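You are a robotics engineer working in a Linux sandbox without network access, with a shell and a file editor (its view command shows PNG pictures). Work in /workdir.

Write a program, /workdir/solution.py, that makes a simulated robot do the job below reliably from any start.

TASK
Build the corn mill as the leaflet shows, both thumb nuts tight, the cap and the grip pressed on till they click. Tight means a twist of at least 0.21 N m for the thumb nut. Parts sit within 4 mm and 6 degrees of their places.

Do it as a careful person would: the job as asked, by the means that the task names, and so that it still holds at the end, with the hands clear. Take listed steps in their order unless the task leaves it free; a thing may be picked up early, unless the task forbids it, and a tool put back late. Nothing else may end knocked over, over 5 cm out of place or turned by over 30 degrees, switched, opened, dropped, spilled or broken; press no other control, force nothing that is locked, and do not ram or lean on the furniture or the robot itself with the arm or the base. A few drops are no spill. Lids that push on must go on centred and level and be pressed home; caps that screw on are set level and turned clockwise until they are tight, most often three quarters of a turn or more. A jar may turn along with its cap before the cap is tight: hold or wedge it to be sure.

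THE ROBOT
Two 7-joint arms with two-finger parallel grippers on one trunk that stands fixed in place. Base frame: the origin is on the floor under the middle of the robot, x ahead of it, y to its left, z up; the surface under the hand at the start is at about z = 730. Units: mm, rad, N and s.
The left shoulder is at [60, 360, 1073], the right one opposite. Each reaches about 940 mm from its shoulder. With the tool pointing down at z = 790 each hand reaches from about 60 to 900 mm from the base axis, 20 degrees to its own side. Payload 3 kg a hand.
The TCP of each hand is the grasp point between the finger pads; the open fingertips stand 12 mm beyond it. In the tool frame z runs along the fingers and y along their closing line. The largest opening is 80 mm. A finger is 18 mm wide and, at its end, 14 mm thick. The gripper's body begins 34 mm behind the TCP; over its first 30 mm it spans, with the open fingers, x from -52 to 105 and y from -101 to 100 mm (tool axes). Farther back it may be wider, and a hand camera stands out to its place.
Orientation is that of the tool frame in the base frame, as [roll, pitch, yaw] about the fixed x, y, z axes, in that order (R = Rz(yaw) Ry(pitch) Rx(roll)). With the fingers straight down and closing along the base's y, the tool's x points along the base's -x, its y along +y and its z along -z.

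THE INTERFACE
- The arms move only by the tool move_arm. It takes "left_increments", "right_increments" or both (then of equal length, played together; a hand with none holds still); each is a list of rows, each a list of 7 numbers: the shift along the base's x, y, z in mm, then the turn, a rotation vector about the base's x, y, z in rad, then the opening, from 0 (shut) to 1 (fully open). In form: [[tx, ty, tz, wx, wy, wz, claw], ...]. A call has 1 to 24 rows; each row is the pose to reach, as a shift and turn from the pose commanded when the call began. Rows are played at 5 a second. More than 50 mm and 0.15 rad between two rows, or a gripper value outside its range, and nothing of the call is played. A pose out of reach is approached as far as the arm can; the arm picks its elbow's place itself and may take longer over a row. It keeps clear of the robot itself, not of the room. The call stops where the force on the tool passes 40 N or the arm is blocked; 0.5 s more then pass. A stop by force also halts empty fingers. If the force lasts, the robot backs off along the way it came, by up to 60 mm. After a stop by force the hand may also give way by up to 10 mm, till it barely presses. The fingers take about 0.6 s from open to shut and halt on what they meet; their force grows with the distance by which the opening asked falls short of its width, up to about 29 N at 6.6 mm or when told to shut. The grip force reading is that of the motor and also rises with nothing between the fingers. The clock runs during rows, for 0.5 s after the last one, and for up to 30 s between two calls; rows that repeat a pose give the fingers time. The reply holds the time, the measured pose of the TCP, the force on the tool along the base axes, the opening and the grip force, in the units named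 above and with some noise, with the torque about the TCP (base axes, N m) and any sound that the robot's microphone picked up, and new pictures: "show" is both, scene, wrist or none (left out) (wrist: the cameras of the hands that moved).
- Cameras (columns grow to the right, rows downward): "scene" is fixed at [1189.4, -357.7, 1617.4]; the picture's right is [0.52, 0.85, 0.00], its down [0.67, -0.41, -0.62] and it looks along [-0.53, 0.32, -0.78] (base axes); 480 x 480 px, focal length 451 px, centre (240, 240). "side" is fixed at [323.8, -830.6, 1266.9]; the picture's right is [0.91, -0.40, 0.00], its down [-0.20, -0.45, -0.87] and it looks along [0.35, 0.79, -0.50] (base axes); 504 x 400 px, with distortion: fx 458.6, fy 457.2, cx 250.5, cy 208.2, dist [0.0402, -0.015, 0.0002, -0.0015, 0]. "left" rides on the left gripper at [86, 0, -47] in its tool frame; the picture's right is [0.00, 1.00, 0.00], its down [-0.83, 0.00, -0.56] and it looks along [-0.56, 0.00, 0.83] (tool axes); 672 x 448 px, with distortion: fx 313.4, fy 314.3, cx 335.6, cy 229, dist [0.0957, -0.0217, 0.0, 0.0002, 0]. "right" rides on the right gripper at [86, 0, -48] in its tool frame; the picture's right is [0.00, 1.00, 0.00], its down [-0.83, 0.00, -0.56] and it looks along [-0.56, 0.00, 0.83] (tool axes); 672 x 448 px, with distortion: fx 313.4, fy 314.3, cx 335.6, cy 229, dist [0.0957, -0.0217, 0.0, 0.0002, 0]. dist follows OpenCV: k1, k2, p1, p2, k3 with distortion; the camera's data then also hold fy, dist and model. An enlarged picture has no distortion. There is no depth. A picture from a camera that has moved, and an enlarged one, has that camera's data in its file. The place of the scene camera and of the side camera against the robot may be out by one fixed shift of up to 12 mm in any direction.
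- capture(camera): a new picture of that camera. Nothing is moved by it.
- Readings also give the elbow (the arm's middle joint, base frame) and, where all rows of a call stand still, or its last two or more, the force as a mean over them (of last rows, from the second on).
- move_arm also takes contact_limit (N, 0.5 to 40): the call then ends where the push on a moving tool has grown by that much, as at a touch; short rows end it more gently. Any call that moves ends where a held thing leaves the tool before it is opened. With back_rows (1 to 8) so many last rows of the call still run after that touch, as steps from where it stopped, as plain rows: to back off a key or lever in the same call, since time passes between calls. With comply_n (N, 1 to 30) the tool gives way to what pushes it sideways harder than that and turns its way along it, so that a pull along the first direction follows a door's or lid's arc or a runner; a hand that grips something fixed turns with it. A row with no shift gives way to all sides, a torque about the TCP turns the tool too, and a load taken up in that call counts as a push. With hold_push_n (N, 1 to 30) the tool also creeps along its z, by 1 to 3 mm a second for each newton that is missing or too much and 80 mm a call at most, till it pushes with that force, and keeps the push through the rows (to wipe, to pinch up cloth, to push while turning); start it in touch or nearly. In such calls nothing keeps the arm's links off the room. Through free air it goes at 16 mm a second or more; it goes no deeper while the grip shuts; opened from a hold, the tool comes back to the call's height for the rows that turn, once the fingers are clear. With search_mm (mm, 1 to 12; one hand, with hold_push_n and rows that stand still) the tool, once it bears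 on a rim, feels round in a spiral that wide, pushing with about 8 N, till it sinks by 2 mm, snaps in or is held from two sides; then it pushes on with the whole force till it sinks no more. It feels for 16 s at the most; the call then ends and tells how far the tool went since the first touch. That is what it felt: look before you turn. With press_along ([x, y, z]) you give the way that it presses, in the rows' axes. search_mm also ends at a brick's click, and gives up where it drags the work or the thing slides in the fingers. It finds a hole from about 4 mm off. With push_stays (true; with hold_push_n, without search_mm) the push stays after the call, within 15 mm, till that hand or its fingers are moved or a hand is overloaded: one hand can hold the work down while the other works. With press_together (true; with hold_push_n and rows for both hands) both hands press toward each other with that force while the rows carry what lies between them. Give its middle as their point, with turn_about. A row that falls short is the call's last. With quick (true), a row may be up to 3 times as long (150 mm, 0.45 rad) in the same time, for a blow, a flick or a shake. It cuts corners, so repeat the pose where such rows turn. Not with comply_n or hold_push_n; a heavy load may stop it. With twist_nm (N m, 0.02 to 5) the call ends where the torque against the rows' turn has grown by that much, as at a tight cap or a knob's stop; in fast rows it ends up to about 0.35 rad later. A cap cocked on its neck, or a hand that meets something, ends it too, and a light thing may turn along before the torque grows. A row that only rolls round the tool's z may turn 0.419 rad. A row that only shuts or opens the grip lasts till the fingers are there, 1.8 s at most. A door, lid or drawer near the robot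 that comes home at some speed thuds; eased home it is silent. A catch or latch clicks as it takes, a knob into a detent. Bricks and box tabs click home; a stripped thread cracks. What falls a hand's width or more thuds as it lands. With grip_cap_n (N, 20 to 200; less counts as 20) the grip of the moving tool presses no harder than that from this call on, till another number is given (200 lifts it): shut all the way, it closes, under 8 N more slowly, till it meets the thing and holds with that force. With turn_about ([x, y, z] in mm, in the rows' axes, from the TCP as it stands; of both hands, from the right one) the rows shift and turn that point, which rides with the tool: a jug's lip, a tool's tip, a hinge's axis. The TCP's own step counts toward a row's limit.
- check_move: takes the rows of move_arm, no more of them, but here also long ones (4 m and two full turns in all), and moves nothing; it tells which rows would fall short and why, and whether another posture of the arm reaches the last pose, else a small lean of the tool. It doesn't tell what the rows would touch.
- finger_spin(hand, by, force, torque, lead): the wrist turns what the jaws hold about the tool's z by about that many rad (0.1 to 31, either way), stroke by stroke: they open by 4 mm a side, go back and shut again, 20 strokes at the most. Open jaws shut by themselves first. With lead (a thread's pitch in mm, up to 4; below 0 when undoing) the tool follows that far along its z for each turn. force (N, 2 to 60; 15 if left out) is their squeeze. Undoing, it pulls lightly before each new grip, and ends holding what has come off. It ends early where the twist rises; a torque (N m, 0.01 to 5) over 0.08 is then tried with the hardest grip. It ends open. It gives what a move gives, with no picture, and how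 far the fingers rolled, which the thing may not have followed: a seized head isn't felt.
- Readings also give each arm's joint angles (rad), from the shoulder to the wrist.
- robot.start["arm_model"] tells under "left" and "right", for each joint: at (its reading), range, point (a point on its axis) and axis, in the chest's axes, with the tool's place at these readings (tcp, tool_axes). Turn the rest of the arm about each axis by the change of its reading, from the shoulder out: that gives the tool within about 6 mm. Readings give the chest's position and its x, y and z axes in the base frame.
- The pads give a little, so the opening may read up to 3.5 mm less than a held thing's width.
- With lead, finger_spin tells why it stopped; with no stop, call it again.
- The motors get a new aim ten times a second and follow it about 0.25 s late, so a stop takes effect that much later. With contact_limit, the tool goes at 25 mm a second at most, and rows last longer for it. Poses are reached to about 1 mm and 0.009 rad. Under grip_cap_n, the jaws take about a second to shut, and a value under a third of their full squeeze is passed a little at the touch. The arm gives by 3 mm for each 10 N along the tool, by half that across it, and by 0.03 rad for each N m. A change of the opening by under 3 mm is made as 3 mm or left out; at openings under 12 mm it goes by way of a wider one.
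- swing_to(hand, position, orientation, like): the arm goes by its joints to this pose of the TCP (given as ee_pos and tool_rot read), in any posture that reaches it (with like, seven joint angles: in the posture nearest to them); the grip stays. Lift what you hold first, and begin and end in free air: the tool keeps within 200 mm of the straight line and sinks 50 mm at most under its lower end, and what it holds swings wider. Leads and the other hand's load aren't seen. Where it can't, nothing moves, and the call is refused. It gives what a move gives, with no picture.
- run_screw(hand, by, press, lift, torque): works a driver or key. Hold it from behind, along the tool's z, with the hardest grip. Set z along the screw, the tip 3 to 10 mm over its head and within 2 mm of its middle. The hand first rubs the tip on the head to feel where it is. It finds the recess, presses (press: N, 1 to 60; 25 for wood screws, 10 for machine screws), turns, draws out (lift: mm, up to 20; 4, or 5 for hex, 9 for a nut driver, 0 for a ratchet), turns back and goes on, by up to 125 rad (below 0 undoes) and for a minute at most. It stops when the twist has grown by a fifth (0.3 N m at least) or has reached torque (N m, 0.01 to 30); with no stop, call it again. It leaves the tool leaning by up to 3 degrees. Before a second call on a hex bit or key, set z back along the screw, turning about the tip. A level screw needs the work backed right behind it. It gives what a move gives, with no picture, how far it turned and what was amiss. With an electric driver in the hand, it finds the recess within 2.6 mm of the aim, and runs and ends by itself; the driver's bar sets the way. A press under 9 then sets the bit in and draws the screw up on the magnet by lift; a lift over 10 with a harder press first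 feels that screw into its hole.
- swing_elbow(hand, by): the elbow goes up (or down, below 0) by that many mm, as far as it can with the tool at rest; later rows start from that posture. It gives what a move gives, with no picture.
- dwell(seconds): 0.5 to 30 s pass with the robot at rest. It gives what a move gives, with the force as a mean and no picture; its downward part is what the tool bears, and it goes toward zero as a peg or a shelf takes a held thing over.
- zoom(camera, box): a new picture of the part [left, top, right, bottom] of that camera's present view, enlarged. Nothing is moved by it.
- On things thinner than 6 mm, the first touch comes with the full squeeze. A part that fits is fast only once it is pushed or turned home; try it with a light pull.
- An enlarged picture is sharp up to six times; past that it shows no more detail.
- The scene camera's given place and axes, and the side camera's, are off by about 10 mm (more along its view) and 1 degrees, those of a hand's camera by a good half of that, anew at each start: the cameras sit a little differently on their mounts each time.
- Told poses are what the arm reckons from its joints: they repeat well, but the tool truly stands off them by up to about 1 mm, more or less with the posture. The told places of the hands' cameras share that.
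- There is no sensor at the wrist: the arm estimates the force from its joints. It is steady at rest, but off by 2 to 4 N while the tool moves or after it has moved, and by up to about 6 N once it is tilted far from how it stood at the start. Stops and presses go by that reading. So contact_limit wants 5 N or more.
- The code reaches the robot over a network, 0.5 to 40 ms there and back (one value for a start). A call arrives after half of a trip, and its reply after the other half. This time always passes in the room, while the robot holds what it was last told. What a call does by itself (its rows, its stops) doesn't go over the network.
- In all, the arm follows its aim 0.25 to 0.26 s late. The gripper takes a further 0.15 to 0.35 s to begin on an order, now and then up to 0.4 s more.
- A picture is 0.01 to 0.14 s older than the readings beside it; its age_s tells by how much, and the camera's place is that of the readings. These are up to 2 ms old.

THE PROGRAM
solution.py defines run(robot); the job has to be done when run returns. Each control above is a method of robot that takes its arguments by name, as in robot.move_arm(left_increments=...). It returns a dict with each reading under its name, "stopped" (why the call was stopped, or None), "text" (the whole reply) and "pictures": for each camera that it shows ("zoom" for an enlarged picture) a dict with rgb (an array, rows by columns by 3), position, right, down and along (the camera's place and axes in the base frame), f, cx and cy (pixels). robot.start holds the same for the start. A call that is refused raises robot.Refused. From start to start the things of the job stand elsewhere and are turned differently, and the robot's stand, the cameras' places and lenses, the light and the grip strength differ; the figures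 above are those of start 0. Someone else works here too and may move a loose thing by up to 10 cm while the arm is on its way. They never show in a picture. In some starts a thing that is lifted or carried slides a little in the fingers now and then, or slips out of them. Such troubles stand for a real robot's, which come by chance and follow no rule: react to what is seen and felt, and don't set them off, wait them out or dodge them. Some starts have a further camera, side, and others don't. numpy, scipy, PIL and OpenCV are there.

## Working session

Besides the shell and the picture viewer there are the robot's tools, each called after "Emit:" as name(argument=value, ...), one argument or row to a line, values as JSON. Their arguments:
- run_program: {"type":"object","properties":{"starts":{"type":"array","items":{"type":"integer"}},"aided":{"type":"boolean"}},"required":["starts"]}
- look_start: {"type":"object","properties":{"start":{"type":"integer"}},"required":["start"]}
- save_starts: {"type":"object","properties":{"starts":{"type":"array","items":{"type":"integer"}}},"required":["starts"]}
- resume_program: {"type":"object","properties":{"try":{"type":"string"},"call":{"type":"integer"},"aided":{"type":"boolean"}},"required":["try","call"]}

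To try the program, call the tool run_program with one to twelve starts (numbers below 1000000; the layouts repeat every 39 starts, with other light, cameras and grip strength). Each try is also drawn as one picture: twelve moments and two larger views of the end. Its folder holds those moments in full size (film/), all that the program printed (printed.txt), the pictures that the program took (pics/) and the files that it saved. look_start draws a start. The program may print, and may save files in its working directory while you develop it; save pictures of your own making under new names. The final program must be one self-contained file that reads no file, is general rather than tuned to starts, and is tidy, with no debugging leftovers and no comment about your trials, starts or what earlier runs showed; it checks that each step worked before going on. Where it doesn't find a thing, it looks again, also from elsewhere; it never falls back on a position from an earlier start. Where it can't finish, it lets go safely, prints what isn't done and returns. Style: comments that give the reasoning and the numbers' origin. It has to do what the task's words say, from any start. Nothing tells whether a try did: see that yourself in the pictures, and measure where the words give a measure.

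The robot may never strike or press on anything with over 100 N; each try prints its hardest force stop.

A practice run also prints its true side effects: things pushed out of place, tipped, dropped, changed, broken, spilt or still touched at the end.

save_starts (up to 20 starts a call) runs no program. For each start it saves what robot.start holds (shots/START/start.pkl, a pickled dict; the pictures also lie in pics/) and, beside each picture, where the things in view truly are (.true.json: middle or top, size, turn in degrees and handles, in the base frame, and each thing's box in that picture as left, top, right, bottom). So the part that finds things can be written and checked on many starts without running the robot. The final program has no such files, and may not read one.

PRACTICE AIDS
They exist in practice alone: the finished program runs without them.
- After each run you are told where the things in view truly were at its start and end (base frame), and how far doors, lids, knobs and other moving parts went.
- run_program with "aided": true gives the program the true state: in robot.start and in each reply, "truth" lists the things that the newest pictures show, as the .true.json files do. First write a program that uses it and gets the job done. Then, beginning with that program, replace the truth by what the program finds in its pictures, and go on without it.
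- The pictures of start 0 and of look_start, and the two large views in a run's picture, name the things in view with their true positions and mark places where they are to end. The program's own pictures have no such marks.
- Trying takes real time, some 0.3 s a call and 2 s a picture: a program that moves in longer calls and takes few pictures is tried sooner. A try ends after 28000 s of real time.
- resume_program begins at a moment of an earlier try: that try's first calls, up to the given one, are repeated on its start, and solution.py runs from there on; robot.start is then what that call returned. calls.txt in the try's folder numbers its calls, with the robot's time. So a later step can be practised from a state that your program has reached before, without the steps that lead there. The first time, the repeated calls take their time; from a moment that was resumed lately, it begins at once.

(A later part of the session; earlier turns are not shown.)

```bash
cd /workdir && cat src/a_head.py src/b_shapes.py src/c_parts.py
```

```text
import functools
import itertools

import cv2
import numpy as np
from scipy import ndimage
from scipy.optimize import least_squares
from scipy.spatial.transform import Rotation

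# ----------------------------------------------------------------------------------------------
# Poses: 4 x 4 matrices in the base frame, in mm
# ----------------------------------------------------------------------------------------------

UP = np.array([0.0, 0.0, 1.0])
DOWN = np.diag([-1.0, 1.0, -1.0])  # the tool's axes with the fingers down, camera toward the robot


def unit(v):
    v = np.asarray(v, float)
    return v / np.maximum(np.linalg.norm(v, axis=-1, keepdims=True), 1e-12)


def rot(vector):
    return cv2.Rodrigues(np.asarray(vector, float))[0]


def rotvec(R):
    return Rotation.from_matrix(R).as_rotvec()


def rot_z(angle):
    return rot(UP * angle)


def rot_between(a, b):
    """The smallest rotation that takes direction a to direction b."""
    a, b = unit(a), unit(b)
    axis = np.cross(a, b)
    if np.linalg.norm(axis) < 1e-9 and a @ b < 0:
        axis = np.cross(a, [0.6, 0.8, 0.0]) * 1e-9
    return rot(unit(axis) * np.arctan2(np.linalg.norm(axis), a @ b))


def wrap(angle, period=2 * np.pi):
    return (angle + period / 2) % period - period / 2


def pose(p=(0, 0, 0), R=np.eye(3)):
    T = np.eye(4)
    T[:3, :3], T[:3, 3] = R, p
    return T


def inv(T):
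    return pose(-T[:3, :3].T @ T[:3, 3], T[:3, :3].T)


def apply(T, points):
    return np.asarray(points, float) @ T[:3, :3].T + T[:3, 3]


def shifted(T, by):
    return pose(T[:3, 3] + by, T[:3, :3])


def heading(T):
    """The direction of a pose's x axis about the vertical."""
    return np.arctan2(T[1, 0], T[0, 0])


def tilt(T):
    """The angle between a pose's z axis and the vertical, in degrees."""
    return np.degrees(np.arccos(np.clip(T[2, 2], -1, 1)))


def tool_axes(yaw, lean=(0, 0, 0)):
    """Fingers down, turned by yaw about the vertical, then leaned by a level rotation vector."""
    return rot(lean) @ rot_z(yaw) @ DOWN


def yaw_and_lean(R):
    lean = rot_between(-UP, R[:, 2])
    level = lean.T @ R @ DOWN
    return np.arctan2(level[1, 0], level[0, 0]), rotvec(lean)


# ----------------------------------------------------------------------------------------------
# Shapes: what a camera should see of a part (edges, coloured surface) and what the part hides
# ----------------------------------------------------------------------------------------------

GRAZE = 0.8  # mm: a surface this close to an edge is the edge's own and does not hide it


class Lathe:
    """A solid of revolution. The profile lists (radius, height) anticlockwise round its section;
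    a third entry marks a corner that shows no clear edge."""

    def __init__(self, colour, profile, at=(0, 0)):
        self.colour = colour
        self.at = np.array([*at, 0.0])
        self.sharp = [len(corner) == 2 and corner[0] > 0 for corner in profile]
        self.a = np.array([corner[:2] for corner in profile], float)
        self.b = np.roll(self.a, -1, axis=0)
        t = np.linspace(0, 2 * np.pi, 24, endpoint=False)
        self.hull = np.vstack([np.c_[r * np.cos(t), r * np.sin(t), 0 * t + z] for r, z in self.a]) + self.at

    def edges(self, eye, step):
        """Points and tangents on the corner circles and on the outlines seen from eye."""
        eye = eye - self.at
        points, tangents = [], []
        for (r, z), (r1, z1), sharp in zip(self.a, self.b, self.sharp):
            if sharp:
                t = np.linspace(0, 2 * np.pi, max(16, int(2 * np.pi * r / step)), endpoint=False)
                points.append(np.c_[r * np.cos(t), r * np.sin(t), 0 * t + z])
                tangents.append(np.c_[-np.sin(t), np.cos(t), 0 * t])
            if z1 - z > 2.5 and r > 0:
                # The outline is where the sight line is tangent to this cone.
                c = (r + (r1 - r) / (z1 - z) * (eye[2] - z)) / (np.hypot(*eye[:2]) + 1e-9)
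                count = max(2, int((z1 - z) / step))
                s = (np.arange(count)[:, None] + 0.5) / count
                for side in (-1, 1) if abs(c) < 0.97 else ():
                    t = np.arctan2(eye[1], eye[0]) + side * np.arccos(c)
                    low = np.array([r * np.cos(t), r * np.sin(t), z])
                    high = np.array([r1 * np.cos(t), r1 * np.sin(t), z1])
                    points.append(low + s * (high - low))
                    tangents.append(np.tile(unit(high - low), (count, 1)))
        if not points:
            return np.zeros((0, 3)), np.zeros((0, 3))
        return np.vstack(points) + self.at, np.vstack(tangents)

    def surface(self, step):
        points = [np.zeros((0, 3))]
        for a, b in zip(self.a, self.b):
            count = int(np.linalg.norm(b - a) / step + 0.7) if a[0] + b[0] > 0 else 0
            for r, z in a + (np.arange(count)[:, None] + 0.5) / max(count, 1) * (b - a):
                t = np.linspace(0, 2 * np.pi, max(4, int(2 * np.pi * r / step)), endpoint=False)
                points.append(np.c_[r * np.cos(t), r * np.sin(t), 0 * t + z])
        return np.vstack(points) + self.at

    def hides(self, eye, points):
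        """Which sight lines from the points to eye cross one of the cones or flat rings."""
        p, d = points - self.at, unit(eye - points)
        length = np.linalg.norm(eye - points, axis=1)
        dd, pd, pp = (d[:, :2] ** 2).sum(1), (p[:, :2] * d[:, :2]).sum(1), (p[:, :2] ** 2).sum(1)
        hit = np.zeros(len(p), bool)
        with np.errstate(all="ignore"):
            for (r0, z0), (r1, z1) in zip(self.a, self.b):
                if z0 == z1:
                    t = (z0 - p[:, 2]) / d[:, 2]
                    r = np.sqrt(pp + 2 * t * pd + t * t * dd)
                    hit |= (t > GRAZE) & (t < length) & ((r - r0) * (r - r1) <= 0)
                elif r0 + r1 > 0:
                    slope = (r1 - r0) / (z1 - z0)
                    r, dr = r0 + slope * (p[:, 2] - z0), slope * d[:, 2]
                    a, b, c = dd - dr * dr, pd - r * dr, pp - r * r
                    root = np.sqrt(b * b - a * c)
                    for t in ((-b - root) / a, (-b + root) / a):
                        z = p[:, 2] + t * d[:, 2]
                        hit |= (t > GRAZE) & (t < length) & ((z - z0) * (z - z1) <= 0)
        return hit

    def distance(self, points):
        """Distance to the solid with its bores and hollows filled; negative inside."""
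        p = points - self.at
        r, z = np.hypot(p[:, 0], p[:, 1]), p[:, 2]
        gap = np.c_[r - self.a[:, 0].max(), np.maximum(self.a[:, 1].min() - z, z - self.a[:, 1].max())]
        return np.linalg.norm(np.maximum(gap, 0), axis=1) + np.minimum(gap.max(1), 0)


class Box:
    def __init__(self, colour, x, y, z):
        self.colour = colour
        self.low, self.high = np.array([x, y, z], float).T
        self.hull = self.surface(max(self.high - self.low) / 8, rim=True)

    def edges(self, eye, step):
        points, tangents = [], []
        for k in range(3):
            count = max(1, int((self.high[k] - self.low[k]) / step))
            for ends in itertools.product((0, 1), repeat=2):
                line = np.tile(np.where(np.insert(ends, k, 0), self.high, self.low), (count, 1))
                line[:, k] += (np.arange(count) + 0.5) / count * (self.high[k] - self.low[k])
                points.append(line)
                tangents.append(np.tile(np.eye(3)[k], (count, 1)))
        return np.vstack(points), np.vstack(tangents)

    def surface(self, step, rim=False):
        """Points on the faces: the middles of a grid's cells, or with rim its nodes."""
        size = self.high - self.low
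        counts = np.maximum(1, np.round(size / step)).astype(int)
        ticks = [np.arange(n + 1) / n if rim else (np.arange(n) + 0.5) / n for n in counts]
        faces = [np.stack(np.meshgrid(*ticks[:k], [0, 1], *ticks[k + 1:]), -1).reshape(-1, 3) for k in range(3)]
        return self.low + np.unique(np.vstack(faces), axis=0) * size

    def hides(self, eye, points):
        d = unit(eye - points) + 1e-12
        t0, t1 = (self.low - points) / d, (self.high - points) / d
        enter, leave = np.minimum(t0, t1).max(1), np.maximum(t0, t1).min(1)
        return (leave > np.maximum(enter, GRAZE)) & (enter < np.linalg.norm(eye - points, axis=1))

    def distance(self, points):
        gap = np.maximum(self.low - points, points - self.high)
        return np.linalg.norm(np.maximum(gap, 0), axis=1) + np.minimum(gap.max(1), 0)


class Shape:
    """A rigid thing made of lathes and boxes. Its origin is at its foot, z along its axis."""

    def __init__(self, *solids):
        self.solids = solids
        self.hull = np.vstack([solid.hull for solid in solids])
        self.middle = (self.hull.min(0) + self.hull.max(0)) / 2
        self.radius = np.linalg.norm(self.hull - self.middle, axis=1).max()
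        self.step = np.clip(self.radius / 12, 1.5, 5.0)  # a few hundred edge points for any size
        self.round = all(isinstance(solid, Lathe) and not solid.at.any() for solid in solids)
        patches = [solid.surface(2 * self.step) for solid in solids]
        self.skin = np.vstack(patches)
        self.skin_colour = np.repeat([solid.colour for solid in solids], [len(p) for p in patches])

    def edges(self, eye):
        points, tangents = zip(*(solid.edges(eye, self.step) for solid in self.solids))
        return np.vstack(points), np.vstack(tangents)

    def hides(self, eye, points):
        return np.any([solid.hides(eye, points) for solid in self.solids], axis=0)

    def distance(self, points):
        return np.min([solid.distance(points) for solid in self.solids], axis=0)


def hidden(things, eye, points):
    """Which points are hidden from eye by any of the (shape, pose) pairs."""
    mask = np.zeros(len(points), bool)
    sight = unit(points - eye)
    for shape, T in things:
        to_middle = apply(T, shape.middle) - eye
        near = ~mask & (to_middle @ to_middle - (sight @ to_middle) ** 2 < shape.radius ** 2)
        if near.any():
            back = inv(T)
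            mask[near] = shape.hides(apply(back, eye), apply(back, points[near]))
    return mask


# ----------------------------------------------------------------------------------------------
# The parts and the hand, in mm. The sizes were measured in enlarged, calibrated pictures.
# ----------------------------------------------------------------------------------------------

def bore_mouth(radius, z, at):
    """The mouth of a hole in a box: an edge to look for, with no body."""
    return Lathe("green", [(radius, z), (radius + 0.01, z, 0)], at)


def post(x):
    return [Lathe("green", [(0, 16), (11, 16, 0), (8, 140), (0, 140)], (x, 0)),
            Lathe("steel", [(0, 140), (4, 140), (4, 160.9, 0), (2.9, 162), (0, 162)], (x, 0))]


STUD_X, STUD_TOP, PIN_X = 108.0, 162.0, 65.0

SHAPES = {
    "base": Shape(Box("green", (-124.5, 124.5), (-59.5, 59.5), (0, 15.5)),
                  Lathe("green", [(0, 16), (22, 16), (22, 35, 0), (20.3, 38), (0, 38)]),
                  Lathe("steel", [(0, 38), (12, 38, 0), (12, 47, 0), (9.8, 50), (0, 50)]),
                  *post(-STUD_X), *post(STUD_X)),
    "pan": Shape(Lathe("steel", [(22.6, 0), (82, 0), (82, 34), (79, 34), (79, 4), (22.6, 4)])),
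    "bed": Shape(Lathe("stone", [(12.6, 0), (55, 0), (55, 22), (13, 22, 0), (6.6, 22, 0), (6.6, 12, 0), (12.6, 12, 0)]),
                 Lathe("brass", [(6.6, 22, 0), (13, 22), (13, 42), (6.6, 42)])),
    "runner": Shape(Lathe("stone", [(13.8, 0), (55, 0), (55, 22), (21.8, 22, 0), (21.8, 4, 0), (13.8, 4)]),
                    Lathe("green", [(21.8, 22, 0), (27, 22), (27, 42), (21.8, 42)])),
    "hopper": Shape(Lathe("steel", [(29.5, 0), (31.5, 0, 0), (31.5, 17, 0), (64.1, 43.5), (64.1, 50), (62.4, 50),
                                    (62.4, 44.1), (29.5, 17.8)])),
    "shaft": Shape(Lathe("steel", [(0, 0), (4.5, 0), (6, 1.5, 0), (6, 139.5, 0), (4.5, 141), (0, 141)])),
    "bridge": Shape(Box("green", (-124, 124), (-16, 16), (0, 10)), bore_mouth(10.6, 10, (0, 0)),
                    bore_mouth(4.6, 10, (-STUD_X, 0)), bore_mouth(4.6, 10, (STUD_X, 0))),
    "nut": Shape(Lathe("brass", [(4.25, 0), (8, 0), (8, 5), (14.3, 5), (14.3, 16), (4.25, 16)])),
    "bush": Shape(Lathe("red", [(6.5, 0), (10, 0), (10, 9), (15.5, 9), (15.5, 19), (6.5, 19)])),
    "crank": Shape(Lathe("green", [(6.4, 0), (14.5, 0), (14.5, 20), (6.4, 20)]),
                   Box("green", (12, 73.7), (-8.5, 8.5), (0, 11.7)),
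                   Lathe("steel", [(0, 12), (4.9, 12), (4.9, 38.5, 0), (3.6, 40), (0, 40)], (PIN_X, 0))),
    "cap": Shape(Lathe("black", [(6.3, 0), (12, 0), (12, 16), (10, 18), (0, 18), (0, 12), (6.3, 12, 0)])),
    "grip": Shape(Lathe("wood", [(5.3, 0), (10.5, 0), (12, 2, 0), (12, 40, 0), (10, 42), (0, 42), (0, 29), (5.3, 29, 0)])),
}
BOARD = Shape(Box("cream", (-170, 170), (-440, 440), (-12, 0)))
TABLE_Z, BOARD_Z = 730.0, 742.0
TABLE_HALF = 545.0  # from the middle of the board to the wall on the left and to the table's right edge

FINGER = Shape(Box("black", (-10.5, 10.5), (-1, 16), (-12, 13.5)), Box("steel", (-12, 12), (0, 34), (-40, -8)))
```

```bash
cd /workdir && cat src/d_view.py src/e_fit.py
```

```text
# ----------------------------------------------------------------------------------------------
# Pictures and model fitting
# ----------------------------------------------------------------------------------------------

# The hand camera's nominal pose in the tool frame (columns: the picture's right, down, along).
CAMERA = pose((85.7, 0.0, -47.5), np.array([[0, 1, 0], [-0.8268, 0, -0.5625], [-0.5625, 0, 0.8268]]).T)


# The paints as log(red / green) and log(blue / green), with the board as white, and their spreads.
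PAINTS = {"green": (-0.5, -0.2, 0.3, 0.3), "brass": (0.23, -0.95, 0.25, 0.45), "red": (0.95, -0.07, 0.45, 0.4),
          "wood": (0.23, -0.32, 0.13, 0.2), "stone": (0.0, 0.02, 0.13, 0.17), "black": (0.0, 0.05, 0.16, 0.22)}
DARK = {"stone": -0.5, "black": -0.8}  # the log of the brightness, against the board's, that these stay under


class View:
    """One picture of a hand camera with the camera's true pose."""

    def __init__(self, picture, mount, white, gap):
        axes = np.array([picture["right"], picture["down"], picture["along"]], float).T
        self.told = pose(picture["position"], Rotation.from_matrix(axes).as_matrix())
        self.rgb = np.asarray(picture["rgb"])
        self.size = np.array(self.rgb.shape[1::-1])
        self.f = np.array([picture["f"], picture.get("fy", picture["f"])])
        self.centre = np.array([picture["cx"], picture["cy"]]) - 0.5  # pixel centres are whole numbers
        self.k1, self.k2 = picture.get("dist", (0, 0))[:2]
        self.white, self.gap = white, gap
        self.set_mount(mount)

    def smooth(self):
        return cv2.GaussianBlur(self.rgb.astype(np.float32), (0, 0), 0.8)

    def tensor(self):
        """The colour gradient's strength by direction, spread over about 1.5 mm or pixels."""
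        blur = np.clip(self.f[0] / 500, 1.0, 3.0)
        log = cv2.GaussianBlur(np.log(self.smooth + 25), (0, 0), blur)
        gx, gy = (cv2.Sobel(log, -1, *order, scale=blur / 8) for order in ((1, 0), (0, 1)))
        return cv2.GaussianBlur(np.dstack([(gx * gx).sum(2), (gx * gy).sum(2), (gy * gy).sum(2)]), (0, 0), blur * 0.8)

    def free(self):
        """1 where the fingers do not cover the picture."""
        tool = self.told @ inv(CAMERA)
        return self.uncovered([(FINGER, tool @ pose(R=rot_z(turn)) @ pose((0, self.gap / 2, 0))) for turn in (0, np.pi)])

    def uncovered(self, things):
        mask = np.ones(self.rgb.shape[:2], np.uint8)
        for shape, T in things:
            for solid in shape.solids:
                points = apply(T, solid.hull)
                points = points[(points - self.eye) @ self.T[:3, 2] > 15]
                if len(points) > 2:
                    cv2.fillConvexPoly(mask, cv2.convexHull(self.project(points).astype(np.int32)), 0)
        return mask

    def paint(self, colour, pixels):
        """How well the pixels show a paint, from 0 to 1."""
        log = np.log((sample(self.smooth, pixels) + 4) / self.white)
        red, blue, red_spread, blue_spread = PAINTS[colour]
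        off = ((log[..., 0] - log[..., 1] - red) / red_spread) ** 2 + ((log[..., 2] - log[..., 1] - blue) / blue_spread) ** 2
        return np.clip(1.6 - off, 0, 1) * np.clip((DARK.get(colour, 9) - log[..., 1]) / 0.25 + 0.5, 0, 1)

    def set_mount(self, mount):
        self.T = self.told @ mount
        self.eye = self.T[:3, 3]
        self.__dict__.pop("free", None)

    def project(self, points):
        v = (points - self.eye) @ self.T[:3, :3]
        u = v[..., :2] / np.maximum(v[..., 2:], 1.0)
        r2 = np.minimum((u * u).sum(-1, keepdims=True), 2.0)
        return u * (1 + self.k1 * r2 + self.k2 * r2 * r2) * self.f + self.centre

    def local_rays(self, pixels):
        u = seen = (np.asarray(pixels, float) - self.centre) / self.f
        for _ in range(6):
            r2 = (u * u).sum(-1, keepdims=True)
            u = seen / (1 + self.k1 * r2 + self.k2 * r2 * r2)
        return unit(np.concatenate([u, np.ones_like(u[..., :1])], -1))

    def rays(self, pixels):
        return self.local_rays(pixels) @ self.T[:3, :3].T

    def at_height(self, pixels, z):
        rays = self.rays(pixels)
        return self.eye + rays * (z - self.eye[2]) / np.minimum(rays[..., 2:], -1e-3)

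    def shows(self, pixels, mask=None):
        """Which pixels lie in the picture and not on the fingers."""
        within = np.clip(pixels, 3, self.size - 4)
        column, row = np.moveaxis(within.astype(int), -1, 0)
        return (within == pixels).all(-1) & ((self.free if mask is None else mask)[row, column] > 0)

    def scale(self, point):
        """Pixels per mm at a point."""
        return self.f[0] / max((point - self.eye) @ self.T[:3, 2], 20.0)


def sample(image, pixels):
    """Bilinear samples of an image at an array of pixels of shape (rows, columns, 2)."""
    return cv2.remap(image, pixels.astype(np.float32), None, cv2.INTER_LINEAR, borderMode=cv2.BORDER_REPLICATE)


def white_of(views):
    """The colour of the board and the table, which fill the brighter part of these pictures."""
    pixels = np.vstack([view.smooth[:280:4, ::4].reshape(-1, 3) for view in views]) + 4
    return np.median(pixels[pixels[:, 1] > np.percentile(pixels[:, 1], 55)], axis=0)


def calibrate(views):
    """The camera's offset from its told pose: the one that makes the sight lines of features that
    are matched between pictures meet. Also returns the features' places and the median miss."""
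    sift = cv2.SIFT_create(2500, contrastThreshold=0.012, enable_precise_upscale=True)
    features = []
    for view in views:
        keys, descriptors = sift.detectAndCompute(cv2.cvtColor(view.rgb, cv2.COLOR_RGB2GRAY), view.free)
        features.append((np.array([key.pt for key in keys]), descriptors))
    first, second, rays = [], [], []
    for i, j in itertools.combinations(range(len(views)), 2):
        (a, da), (b, db) = features[i], features[j]
        if min(len(a), len(b)) < 10 or np.linalg.norm(views[i].eye - views[j].eye) < 30:
            continue
        for best, other in cv2.BFMatcher().knnMatch(da, db, k=2):
            u, v = a[best.queryIdx], b[best.trainIdx]
            if best.distance < 0.72 * other.distance and np.linalg.norm(u - v) > 5:  # not the fingers
                first.append(i)
                second.append(j)
                rays.append([views[i].local_rays(u), views[j].local_rays(v)])
    rays, told = np.array(rays).reshape(-1, 2, 3), np.array([view.told for view in views])

    def meet(x):
        T = told @ pose(x[:3], rot(x[3:]))
        a = np.einsum("nij,nj->ni", T[first, :3, :3], rays[:, 0])
        b = np.einsum("nij,nj->ni", T[second, :3, :3], rays[:, 1])
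        base, normal = T[second, :3, 3] - T[first, :3, 3], np.cross(a, b)
        depth = (np.cross(base, b) * normal).sum(1) / ((normal ** 2).sum(1) + 1e-12)
        return (unit(normal) * base).sum(1), depth, T[first, :3, 3] + a * depth[:, None], normal

    x = np.zeros(6)
    spread = np.array([6, 6, 8, 0.01, 0.01, 0.01])  # how far the task says that a mount is out
    _, depth, _, normal = meet(x)
    good = (depth > 100) & (depth < 800) & (np.linalg.norm(normal, axis=1) > 0.08)
    if good.sum() < 30:
        return np.eye(4), np.zeros((0, 3)), np.inf
    for softness in (4.0, 1.5, 0.4):
        x = least_squares(lambda x: np.r_[meet(x)[0][good], 0.3 * x / spread], x,
                          loss="cauchy", f_scale=softness, x_scale=spread).x
    miss, _, places, _ = meet(x)
    good &= abs(miss) < 1.5
    return pose(x[:3], rot(x[3:])), places[good], np.median(abs(miss[good]))


def visible(view, points, things):
    keep = view.shows(view.project(points)) & ((points - view.eye) @ view.T[:3, 2] > 20)
    keep[keep] = ~hidden(things, view.eye, points[keep])
    return keep


def model_edges(view, shape, T, others):
    """The visible edge points of a shape: in its own frame, as pixels, and their normals there."""
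    local, tangents = shape.edges(apply(inv(T), view.eye))
    keep = visible(view, apply(T, local), [(shape, T), *others])
    local, tangents = local[keep], tangents[keep]
    pixels = view.project(apply(T, local))
    along = unit(view.project(apply(T, local + 0.1 * tangents)) - pixels)
    return local, pixels, along[:, ::-1] * [-1, 1]


def nearest_edges(view, pixels, normals, reach):
    """Looks across each model edge, up to reach pixels either way. Returns the offset of the
    best step in colour there and its weight, from 0 (none) to 1 (a clear step)."""
    pitch = max(0.5, reach / 14)
    span = max(1, round(1.3 / pitch))
    count = int(reach / pitch) + span + 2
    offsets = np.arange(-count, count + 1) * pitch
    across = pixels[:, None] + offsets[:, None] * normals[:, None]
    along = normals[:, None, ::-1] * [-1, 1]
    profile = sum(sample(view.smooth, across + k * along) for k in (-3, -1.5, 0, 1.5, 3)) / 5
    step = np.linalg.norm(profile[:, 2 * span:] - profile[:, :-2 * span], axis=2)
    # Divided by the brightness, an edge is as strong in shade as in light.
    contrast = (step / (profile[:, span:-span].mean(2) + 25))[:, 1:-1]
    offsets = offsets[span + 1:-span - 1]
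    peak = (step[:, 1:-1] >= step[:, :-2]) & (step[:, 1:-1] > step[:, 2:])
    weight = np.clip((contrast - 0.03) / 0.1, 0, 1) * peak
    merit = weight * np.sqrt(np.minimum(contrast, 0.4)) * np.exp(-1.2 * (offsets / reach) ** 2)
    rows, best = np.arange(len(step)), merit.argmax(1)
    before, top, after = (step[rows, best + k] for k in range(3))
    fine = np.clip(0.5 * (before - after) / np.minimum(before - 2 * top + after, -1e-6), -0.5, 0.5)
    return offsets[best] + fine * pitch, weight[rows, best]


def fit(shape, T, views, others=(), reach=3.0, spread=(5, 5, 5, 0.2, 0.2, 0.2), prior=None):
    """Moves a shape till its edges lie on those of the pictures, looking first reach mm far and
    then ever nearer. Spread tells how far (mm, rad) it may be from the prior, by default from T."""
    prior = T if prior is None else prior
    stiffness = 1 / np.square(spread)
    for reach in np.geomspace(reach, 0.4, 5).repeat(2):
        middle = apply(T, shape.middle)
        H = np.diag(stiffness)
        g = stiffness * np.r_[apply(prior, shape.middle) - middle, rotvec(prior[:3, :3] @ T[:3, :3].T)]
        for view in views:
            local, pixels, normals = model_edges(view, shape, T, others)
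            if len(local) < 6:
                continue
            scale, points = view.scale(middle), apply(T, local)
            within = max(reach * scale, 2.5)
            offsets, weights = nearest_edges(view, pixels, normals, within)
            shift = np.stack([((view.project(points + e) - pixels) * normals).sum(1) * 10 for e in np.eye(3) / 10], 1)
            J = np.c_[shift, np.cross(points - middle, shift)]
            # Errors of neighbouring points go together, so a picture counts as 60 points at the most.
            weights = weights / (1 + (2.5 * offsets / within) ** 2) ** 2
            weights = weights * min(1, 60 / len(local)) / (0.5 + 0.04 * scale) ** 2
            H += J.T @ (J * weights[:, None])
            g += J.T @ (weights * offsets)
        step = np.linalg.solve(H, g)
        T = pose(middle + step[:3], rot(step[3:])) @ pose(-middle) @ T
    return T


def quality(shape, T, views, others=()):
    """From 0 to 1: the share of the expected edges that is there, times that of the expected paint."""
    edges, paints = [], {colour: [] for colour in PAINTS}
    for view in views:
        local, pixels, normals = model_edges(view, shape, T, others)
        if len(local) < 6:
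            continue
        tolerance = 1.0 + 0.2 * view.scale(apply(T, shape.middle))
        offsets, weights = nearest_edges(view, pixels, normals, 2 * tolerance)
        edges.extend(np.sqrt(weights) * np.exp(-0.5 * (offsets / tolerance) ** 2))
        skin = apply(T, shape.skin)
        seen = visible(view, skin, [(shape, T), *others])
        for colour in PAINTS:
            chosen = seen & (shape.skin_colour == colour)
            if chosen.any():
                paints[colour].extend(view.paint(colour, view.project(skin[chosen])[None])[0])
    if len(edges) < 15:
        return 0.0
    return np.mean(edges) * min([1.0] + [np.mean(shares) + 0.2 for shares in paints.values() if len(shares) > 8])


def square(half, step):
    """Level shifts on a grid."""
    ticks = np.arange(-(half // step), half // step + 1) * step
    return np.array([(x, y, 0.0) for x in ticks for y in ticks])


def slide(shape, T, views, others, shifts):
    """Tries a shape at each of the shifts. Returns the pose whose edges show best, and that score."""
    total, count = np.zeros(len(shifts)), np.zeros(len(shifts))
    for view in views:
        local, _, normals = model_edges(view, shape, T, others)
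        if len(local) < 6:
            continue
        thin = len(local) // 70 + 1
        pixels = view.project(apply(T, local[::thin]) + shifts[:, None])
        xx, xy, yy = np.moveaxis(sample(view.tensor, pixels), -1, 0)
        nx, ny = normals[::thin].T
        across = np.maximum(xx * nx * nx + 2 * xy * nx * ny + yy * ny * ny, 0)
        # An edge is a change across the expected line and none along it; texture has both.
        strength = np.clip((np.sqrt(across) - np.sqrt(np.maximum(xx + yy - across, 0))) / 0.04, 0, 1)
        shown = view.shows(pixels)
        total += (strength * shown).sum(1)
        count += shown.sum(1)
    score = total / (count + 30)
    return shifted(T, shifts[score.argmax()]), score.max()
```

```bash
cd /workdir && cat src/f_arm.py src/g_world.py; cat dev.py tfind.py tools_m.py mont.py
```

```text
# ----------------------------------------------------------------------------------------------
# The arms
# ----------------------------------------------------------------------------------------------

class Arm:
    def __init__(self, robot, side):
        self.robot, self.side = robot, side
        self.sign = 1 if side == "left" else -1
        start, model = robot.start, robot.start["arm_model"][side]
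        chest = pose(start["chest position"], np.array(start["chest axes"], float).T)
        self.points = apply(chest, model["point"])
        self.axes = unit(model["axis"]) @ chest[:3, :3].T
        self.q_model, self.limits = np.array(model["at"]), np.array(model["range"])
        self.tool_model = chest @ pose(model["tcp"], np.array(model["tool_axes"], float).T)
        self.shoulder = self.points[0]
        self.mount, self.white = np.eye(4), None  # of the hand camera; both come from the survey
        self.read(start)
        self.opening = min(self.gap, 80.0)
        self.lens = self.view(start["pictures"][side])

    def read(self, reply):
        side = self.side
        self.T = pose(reply[side + "_ee_pos"], Rotation.from_euler("xyz", reply[side + "_tool_rot"]).as_matrix())
        self.p = self.T[:3, 3]
        self.q = np.array(reply[side + "_joint angles"])
        self.gap = reply[side + "_finger_gap"]
        self.force = np.array(reply[side + "_ft_force"])
        self.torque = np.array(reply[side + "_torque"])
        return reply

    # Kinematics

    def forward(self, q):
        """The tool's pose, and a point and the direction of each joint's axis."""
        T, points, axes = np.eye(4), [], []
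        for point, axis, turn in zip(self.points, self.axes, q - self.q_model):
            points.append(apply(T, point))
            axes.append(T[:3, :3] @ axis)
            R = rot(axis * turn)
            T = T @ pose(point - R @ point, R)
        return T @ self.tool_model, np.array(points), np.array(axes)

    def azimuth(self, p):
        return np.arctan2(p[1] - self.shoulder[1], p[0] - self.shoulder[0])

    def wrist_yaw(self, yaw, p):
        """Yaw unwrapped into the last joint's range, which is centred on the arm's own direction."""
        middle = self.azimuth(p) + self.sign * self.limits[6].mean()
        return middle + wrap(yaw - middle)

    def solve(self, T):
        """Joint angles for a tool pose with the elbow up and all joints off their limits, or None."""
        p = T[:3, 3]
        yaw = self.wrist_yaw(yaw_and_lean(T[:3, :3])[0], p)
        q = np.array([-self.sign * self.azimuth(p), 0.5, 0, 1.7, 0, 0.95, self.sign * (yaw - self.azimuth(p))])
        free = [0, 1, 3, 4, 5, 6]  # the third joint stays at zero: the elbow in the arm's own plane
        for _ in range(25):
            now, points, axes = self.forward(q)
            error = np.r_[(p - now[:3, 3]) / 300, rotvec(T[:3, :3] @ now[:3, :3].T)]
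            if np.linalg.norm(error) < 2e-3:
                inside = (q > self.limits[:, 0] + 0.2) & (q < self.limits[:, 1] - 0.2)
                return q if inside.all() and q[3] > 0.55 else None  # the arm is straight at 0.47
            J = np.c_[np.cross(axes, now[:3, 3] - points) / 300, axes].T[:, free]
            q[free] += np.clip(J.T @ np.linalg.solve(J @ J.T + 1e-3 * np.eye(6), error), -0.4, 0.4)
        return None

    # Motion

    def play(self, poses, **options):
        """Plays tool poses as rows. They count from the measured pose, so repeating a move corrects it."""
        rows = [[*map(float, T[:3, 3] - self.p), *map(float, rotvec(T[:3, :3] @ self.T[:3, :3].T)),
                 float(self.opening / 80)] for T in poses]
        return self.read(self.robot.move_arm(**{self.side + "_increments": rows}, **options))

    def line(self, A, B, step=45.0):
        """Poses from A to B in a straight line; the wrist turns the way that its range allows."""
        (yaw0, lean0), (yaw1, lean1) = yaw_and_lean(A[:3, :3]), yaw_and_lean(B[:3, :3])
        if abs(wrap(yaw1 - yaw0)) < 0.3:
            yaw1 = yaw0 + wrap(yaw1 - yaw0)
        else:
            yaw0, yaw1 = self.wrist_yaw(yaw0, A[:3, 3]), self.wrist_yaw(yaw1, B[:3, 3])
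        shift = B[:3, 3] - A[:3, 3]
        turn = np.hypot(yaw1 - yaw0, np.linalg.norm(lean1 - lean0)) + 0.5 * abs(yaw1 - yaw0) * np.linalg.norm(lean1)
        count = int(max(np.linalg.norm(shift) / step, turn / 0.13)) + 1
        return [pose(A[:3, 3] + s * shift, tool_axes(yaw0 + s * (yaw1 - yaw0), lean0 + s * (lean1 - lean0)))
                for s in np.arange(1, count + 1) / count]

    def move(self, *goals, step=45.0, rest=0, **options):
        """Goes through the goals; returns why it stopped, or None."""
        poses = [T for A, B in zip((self.T, *goals), goals) for T in self.line(A, B, step)]
        while poses:
            batch, poses = poses[:20], poses[20:]
            reply = self.play(batch + batch[-1:] * (0 if poses else rest), **options)
            if reply["stopped"]:
                return reply["stopped"]
            if poses:
                poses = self.line(self.T, poses[0], step) + poses[1:]
        return None

    def set_opening(self, opening, **options):
        self.opening = float(np.clip(opening, 0, 80))
        return self.play([self.T] * 2, **options)

    # Pictures

    def view(self, picture):
        return View(picture, self.mount, self.white, self.gap)

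    def capture(self):
        return self.view(self.robot.capture(camera=self.side)["pictures"][self.side])

    def zoom(self, points, margin=0.0):
        """An enlarged picture that holds the points, with a margin in mm round them."""
        lens = self.lens
        lens.told = self.T @ CAMERA
        lens.set_mount(self.mount)
        pixels = lens.project(np.asarray(points, float))
        pixels = np.clip(pixels, 0, lens.size)
        half = (pixels.max(0) - pixels.min(0)) / 2 + margin * lens.scale(np.mean(points, axis=0))
        half = np.clip((half / lens.size).max(), 1 / 12, 0.499) * lens.size  # sharp up to six times
        middle = np.clip((pixels.max(0) + pixels.min(0)) / 2, half + 0.01, lens.size - half - 0.01)
        box = [float(v) for v in (*(middle - half), *(middle + half))]
        return self.view(self.robot.zoom(camera=self.side, box=box)["pictures"]["zoom"])


# ----------------------------------------------------------------------------------------------
# The work place: finding things on it
# ----------------------------------------------------------------------------------------------

LEAFLET_WIDTH, LEAFLET_LENGTH = 420.0, 300.0
FLAT = (5, 5, 2, 1e-3, 1e-3, 0.2)  # the spread of a pose that stands level
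SMALL = ("nut", "bush", "cap", "grip")
# The paint to look for, and the height at which it shows over the part's foot.
MARKS = {"base": ("green", 14), "bridge": ("green", 16), "runner": ("stone", 18), "bed": ("stone", 18),
         "bush": ("red", 6), "crank": ("green", 10), "nut": ("brass", 8), "grip": ("wood", 12), "cap": ("black", 8)}


def kind(name):
    return name.rstrip("12")


def shape_of(name):
    return SHAPES[kind(name)]


def fit_leaflet(places):
    """The leaflet as a slab: the plane, leaning back, that holds most of the matched features."""
    places = places[(places[:, 2] > BOARD_Z + 25) & (places[:, 2] < 1020) & (places[:, 0] > 700)]
    best, chance = [], np.random.default_rng(0)
    for _ in range(400 if len(places) > 20 else 0):
        a, b, c = places[chance.choice(len(places), 3, replace=False)]
        normal = unit(np.cross(b - a, c - a))
        near = places[abs((places - a) @ normal) < 3]
        if 0.2 < abs(normal[2]) < 0.8 and len(near) > len(best):
            best = near
    if len(best) < 20:
        return None
    middle = best.mean(0)
    normal = np.linalg.svd(best - middle, full_matrices=False)[2][2]
    normal *= np.sign(normal[2])
    level = unit(np.cross(UP, normal))
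    rising = np.cross(normal, level)
    T = pose(middle - rising * (middle[2] - TABLE_Z) / rising[2], np.c_[level, rising, normal])
    # Only a part of its width may have been seen: the slab covers every place that it can then have.
    low, high = np.percentile((best - middle) @ level, (1, 99))
    sides = min(low, high + 15 - LEAFLET_WIDTH), max(high, low - 15 + LEAFLET_WIDTH)
    return Shape(Box("paper", sides, (0, LEAFLET_LENGTH), (-60, 0))), T


class World:
    """The last known poses of the board, the leaflet and the parts."""

    def __init__(self):
        self.board = None
        self.leaflet = None
        self.poses = {}

    def things(self, *but):
        things = [(shape_of(name), T) for name, T in self.poses.items() if name not in but]
        return things + ([self.leaflet] if self.leaflet else [])

    def ground(self, points):
        """The height of the board or the table under the points."""
        if self.board is None:
            return np.full(len(points), BOARD_Z)
        over = (abs(apply(inv(self.board), points)[:, :2]) < BOARD.solids[0].high[:2]).all(1)
        return np.where(over, BOARD_Z, TABLE_Z)

    def resting(self, shape, R, xy):
        """The pose of a shape that is let down over a place till it touches."""
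        T = pose(np.r_[xy[:2], 0] - R @ shape.middle, R)
        points = apply(T, shape.hull)
        return shifted(T, UP * (self.ground(points) - points[:, 2]).max())

    def patches(self, name, views, count):
        """The places, seen from above, that look most like a part's painted outline: (xy, heading)."""
        shape, (colour, height) = shape_of(name), MARKS[kind(name)]
        x, y = np.meshgrid(np.arange(280, 1040, 2.0), np.arange(-640, 720, 2.0), indexing="ij")
        grid = np.stack([x, y, 0 * x + BOARD_Z + height], -1)
        total, seen = np.zeros(x.shape), np.zeros(x.shape)
        for view in views:
            pixels = view.project(grid)
            shown = view.shows(pixels, view.free & view.uncovered(self.things(name)))
            total += view.paint(colour, pixels) * shown
            seen += shown
        painted = (total / (seen + 0.3)).astype(np.float32)
        if self.board is not None:
            painted *= abs(y - self.board[1, 3]) < TABLE_HALF
        half, scores = int(shape.radius / 2) + 7, []
        headings = [0.0] if shape.round else np.arange(0, 2 * np.pi if name == "crank" else np.pi, np.pi / 24)
        for turn in headings:
            inner = np.zeros((2 * half + 1,) * 2, np.uint8)
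            for solid in shape.solids:
                outline = ((solid.hull - shape.middle) @ rot_z(turn).T)[:, 1::-1] / 2 + half
                cv2.fillConvexPoly(inner, cv2.convexHull(np.round(outline).astype(np.int32)), 1)
            outer = cv2.dilate(inner, np.ones((13, 13))) - cv2.dilate(inner, np.ones((5, 5)))
            scores.append(cv2.filter2D(painted, -1, inner / inner.sum() - 0.7 * outer / outer.sum()))
        best, turns = np.max(scores, axis=0), np.argmax(scores, axis=0)
        peaks = np.argwhere((best == ndimage.maximum_filter(best, 15)) & (best > max(0.1, 0.4 * best.max())))
        peaks = sorted(map(tuple, peaks), key=lambda cell: -best[cell])[:count]
        return [(grid[cell][:2], headings[turns[cell]]) for cell in peaks]

    def outlines(self, name, views, count):
        """The places where the edges of a bare steel part, which has no paint to go by, show best."""
        shape, others, found = shape_of(name), self.things(name), []
        for x, y in itertools.product(range(-240, 241, 120), range(-480, 481, 120)):
            xy = apply(self.board, (x, y, 0))
            leans = [np.zeros(3)]
            if name == "hopper":  # it may hang over an edge of the board, and then leans outward
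                leans += [0.33 * np.cross(UP, out) for out in np.r_[np.eye(3)[:2], -np.eye(3)[:2]]
                          if abs(out[:2] @ (x, y) - abs(out[:2]) @ BOARD.solids[0].high[:2]) < 90]
            for lean in leans:
                T = pose(np.r_[xy[:2], BOARD_Z + shape.middle[2] - 9 * np.linalg.norm(lean)], rot(lean)) @ pose(-shape.middle)
                found.append(slide(shape, T, views, others, square(60, 3.0)))
        found.sort(key=lambda pair: -pair[1])
        return [(apply(T, shape.middle)[:2], 0.0) for T, _ in found[:count]]

    def attitudes(self, name, turn):
        """The ways in which a part may lie, in groups, the usual first."""
        def tipped(angle, count):
            return [rot(rot_z(2 * np.pi * k / count)[0] * angle) @ rot_z(turn) for k in range(count)]
        yield [rot_z(turn)]
        if name not in ("base", "bridge", "shaft"):
            yield tipped(0.28, 8)
        if kind(name) in SMALL:
            yield tipped(np.pi / 2, 16) + tipped(0.9, 12) + tipped(np.pi, 1)

    def lie(self, name, xy, turn, views, enough, near=9):
        """The pose of a loose part near a place that fits the pictures best, and its quality."""
        shape, others, best = shape_of(name), self.things(name), (None, 0.0)
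        for group in self.attitudes(name, turn):
            starts = [self.resting(shape, R, xy) for R in group]
            if name == "bridge":  # it lies on two rests, 8 mm high
                starts += [shifted(T, 8 * UP) for T in starts]
            starts = sorted((slide(shape, T, views, others, square(near, 1.5)) for T in starts), key=lambda pair: -pair[1])
            for T, _ in starts[:4]:
                T = fit(shape, T, views, others, reach=4.0)
                best = max(best, (T, quality(shape, T, views, others)), key=lambda pair: pair[1])
            if best[1] > enough:
                break
        return best

    def find(self, name, views):
        """Looks for a loose part anywhere in the pictures and notes its pose. Tells whether it is there."""
        places = (self.patches if kind(name) in MARKS else self.outlines)(name, views, 3)
        best = (None, 0.0)
        for xy, turn in places:
            best = max(best, self.lie(name, xy, turn, views, 0.55), key=lambda pair: pair[1])
            if best[1] > 0.55:
                break
        self.poses.pop(name, None)
        if best[1] > 0.25:
            self.poses[name] = best[0]
        self.last_quality = best[1]
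        return name in self.poses

    def find_board(self, views):
        """The board lies square to the robot or nearly, with the mill base near its middle."""
        T = pose(np.r_[self.poses["base"][:2, 3], BOARD_Z])
        T, _ = slide(BOARD, T, views, self.things(), square(120, 3.0))
        self.board = fit(BOARD, T, views, self.things(), reach=8.0, spread=(20, 20, 1, 1e-3, 1e-3, 0.1))


import glob,pickle
exec(''.join(open(f).read() for f in sorted(glob.glob('src/[a-z]_*.py'))))
from tools_m import truth,montage
np.set_printoptions(suppress=True,precision=2,linewidth=200)
def mkview(d):
    v=View.__new__(View); v.__dict__.update({k:x for k,x in d.items() if k not in('free','smooth','tensor')}); return v
def draw(v,shape,T,others=(),gam=.7):
    im=(255*(v.rgb[...,::-1]/255.)**gam).astype(np.uint8).copy()
    for u in model_edges(v,shape,T,others)[1]: cv2.circle(im,tuple((u*8).astype(int).tolist()),8,(255,0,255),-1,cv2.LINE_AA,3)
    return im
NAMES={'mill base':'base','masa pan':'pan','bed stone':'bed','runner stone':'runner','corn hopper':'hopper','feed shaft':'shaft','mill bridge':'bridge','red nylon bush':'bush','mill crank':'crank','thumb nut':'nut','black shaft cap':'cap','wooden grip':'grip'}
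def true_poses(s):
    out=[]
    for t in truth(s):
        n=NAMES.get(t['name'])
        if n:
            R=rot_z(np.radians(t['yaw']-(90 if n=='crank' else 0))); out.append((n,pose(np.array(t['centre'])-R@SHAPES[n].middle,R),t['tilt']))
    return out
from dev import *
import sys,time
def load(d):
    LOG=pickle.load(open(d+'/log.pkl','rb')); V=[];P=[]
    for side in('left','right'):
        vs=[mkview(l['v']) for l in LOG if l['side']==side]
        m,pl,miss=calibrate(vs); w=white_of(vs); print(' ',side,m[:3,3],np.degrees(rotvec(m[:3,:3])),len(pl),round(miss,2),end='')
        for v in vs: v.set_mount(m); v.white=w
        V+=vs;P.append(pl)
    print(); return V,np.vstack(P)
if __name__=='__main__':
  for d in sorted(glob.glob('runs/009_*')+glob.glob('runs/010_*')):
    s=int(d.split('start')[1])
    if len(sys.argv)>1 and str(s) not in sys.argv: continue
    t0=time.time(); print(s,end=''); V,P=load(d); W=World(); W.leaflet=fit_leaflet(P); TP=true_poses(s%39)
    sh,T=W.leaflet; print('  leaflet',apply(T,[(sh.solids[0].low[0],0,0),(sh.solids[0].high[0],0,0)]).round().tolist(),round(tilt(T),1),'t',round(time.time()-t0))
    o=''
    for n in ['base','bridge','runner','bed','crank','bush','nut1','nut2','grip','cap','pan','hopper','shaft']:
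        t1=time.time(); ok=W.find(n,V)
        if n=='base': W.find_board(V); o+=f'board {W.board[:3,3].round()} '
        if not ok: o+=f'**{n} NONE {W.last_quality:.2f}; '; continue
        T=W.poses[n]; m=apply(T,shape_of(n).middle); e,tl=min((np.linalg.norm(apply(b,SHAPES[a].middle)-m),c) for a,b,c in TP if a==kind(n))
        o+=f'{"**" if e>3 or abs(tilt(T)-tl)>5 else ""}{n} q{W.last_quality:.2f} e{e:.1f}'+(f' t{tilt(T):.0f}/{tl}' if tl or tilt(T)>3 else '')+f' {time.time()-t1:.0f}s; '
    print('  ',o,flush=True)
import json,glob,pickle,numpy as np,cv2
def truth(s):
    out={}
    T=[]
    for f in glob.glob(f'shots/{s}/pics/*.true.json'):
        for t in json.load(open(f))['things']:
            k=(t['name'],tuple(t['centre']))
            if k not in out: out[k]=t
    return list(out.values())
def montage(ims,cols,path,scale=1):
    h=max(i.shape[0] for i in ims);w=max(i.shape[1] for i in ims)
    rows=(len(ims)+cols-1)//cols
    M=np.zeros((rows*h,cols*w,3),np.uint8)
    for k,i in enumerate(ims):
        M[k//cols*h:k//cols*h+i.shape[0],k%cols*w:k%cols*w+i.shape[1]]=i
    if scale!=1: M=cv2.resize(M,None,fx=scale,fy=scale,interpolation=cv2.INTER_AREA if scale<1 else cv2.INTER_CUBIC)
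    cv2.imwrite(path,M)
import sys
from tools_m import *
d=sorted(glob.glob('runs/*'))[-1] if sys.argv[1]=='last' else glob.glob('runs/'+sys.argv[1]+'*')[0]
fs=[f for f in sorted(glob.glob(d+'/pics/*.png')) if '/000_' not in f]
a,b,cols=int(sys.argv[2]),int(sys.argv[3]),int(sys.argv[4]); sc=float(sys.argv[5]) if len(sys.argv)>5 else 1
flip=len(sys.argv)>6
ims=[]
for f in fs[a:b]:
    i=cv2.imread(f)
    if flip and 'scene' not in f and 'side' not in f: i=i[::-1,::-1].copy()
    cv2.putText(i,f.split('/')[-1][:-4],(5,20),0,.7,(0,255,255),2); ims.append(i)
print(d,len(fs)); montage(ims,cols,'m1.png',sc)
```

```bash
cd /workdir && nproc && free -g && tail -60 solution.py && ls start0/pics && (for s in 0 1 4 11 13 18 22 29 34 36; do (OMP_NUM_THREADS=1 python3 tfind.py $s > /tmp/tf_$s.txt 2>&1 &) ; done; sleep 120; cat /tmp/tf_*.txt)
```

```text
2
               total        used        free      shared  buff/cache   available
Mem:               3           0           3           0           0           3
Swap:              0           0           0
        turn = np.hypot(yaw1 - yaw0, np.linalg.norm(lean1 - lean0)) + 0.5 * abs(yaw1 - yaw0) * np.linalg.norm(lean1)
        count = int(max(np.linalg.norm(shift) / step, turn / 0.13)) + 1
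        return [pose(A[:3, 3] + s * shift, tool_axes(yaw0 + s * (yaw1 - yaw0), lean0 + s * (lean1 - lean0)))
                for s in np.arange(1, count + 1) / count]

    def move(self, *goals, step=45.0, rest=0, **options):
        """Goes through the goals; returns why it stopped, or None."""
        poses = [T for A, B in zip((self.T, *goals), goals) for T in self.line(A, B, step)]
        while poses:
            batch, poses = poses[:20], poses[20:]
            reply = self.play(batch + batch[-1:] * (0 if poses else rest), **options)
            if reply["stopped"]:
                return reply["stopped"]
            if poses:
                poses = self.line(self.T, poses[0], step) + poses[1:]
        return None

    def set_opening(self, opening, **options):
        self.opening = float(np.clip(opening, 0, 80))
        return self.play([self.T] * 2, **options)

    # Pictures

    def view(self, picture):
        return View(picture, self.mount, self.T, self.gap)

    def capture(self):
        return self.view(self.robot.capture(camera=self.side)["pictures"][self.side])

    def zoom(self, points, margin=0.0):
        """An enlarged picture that holds the points, with a margin in mm round them."""
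        lens = self.lens
        lens.told = self.T @ CAMERA
        lens.set_mount(self.mount)
        pixels = lens.project(np.asarray(points, float))
        pixels = np.clip(pixels, 0, lens.size)
        half = (pixels.max(0) - pixels.min(0)) / 2 + margin * lens.scale(np.mean(points, axis=0))
        half = np.clip((half / lens.size).max(), 1 / 12, 0.499) * lens.size  # sharp up to six times
        middle = np.clip((pixels.max(0) + pixels.min(0)) / 2, half + 0.01, lens.size - half - 0.01)
        box = [float(v) for v in (*(middle - half), *(middle + half))]
        return self.view(self.robot.zoom(camera=self.side, box=box)["pictures"]["zoom"])


import pickle,time
LOG=[]
SURVEY = [(560, 330, 1090, 0.0, 0.3), (620, 300, 1070, 0.15, 0.0), (560, 170, 1060, 0.8, 0.15), (600, 330, 1050, -0.9, 0.1), (600, 60, 1080, 0.0, 0.35), (560, 90, 1050, -0.15, -0.25)]
def run(robot):
    t0=time.time()
    arms=[Arm(robot,'left'),Arm(robot,'right')]
    def rec(A,v,tag): LOG.append(dict(tag=tag,side=A.side,v={k:x for k,x in v.__dict__.items() if k!='log'},q=A.q))
    for A in arms: rec(A,A.lens,'start')
    for A in arms: A.move(pose([450,A.sign*360,1080],DOWN))
    for A in arms:
        for x,y,z,yaw,pitch in SURVEY:
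            T=pose((x,A.sign*y,z),rot_z(A.sign*yaw)@rot([0,pitch,0])@DOWN)
            st=A.move(T,rest=1)
            if st: print(st)
            rec(A,A.capture(),'wide')
        A.move(pose([450,A.sign*360,1080],DOWN))
    pickle.dump(LOG,open('log.pkl','wb')); print(time.time()-t0)
000_left.json
000_left.png
000_right.json
000_right.png
000_scene.json
000_scene.png
000_side.json
000_side.png
```

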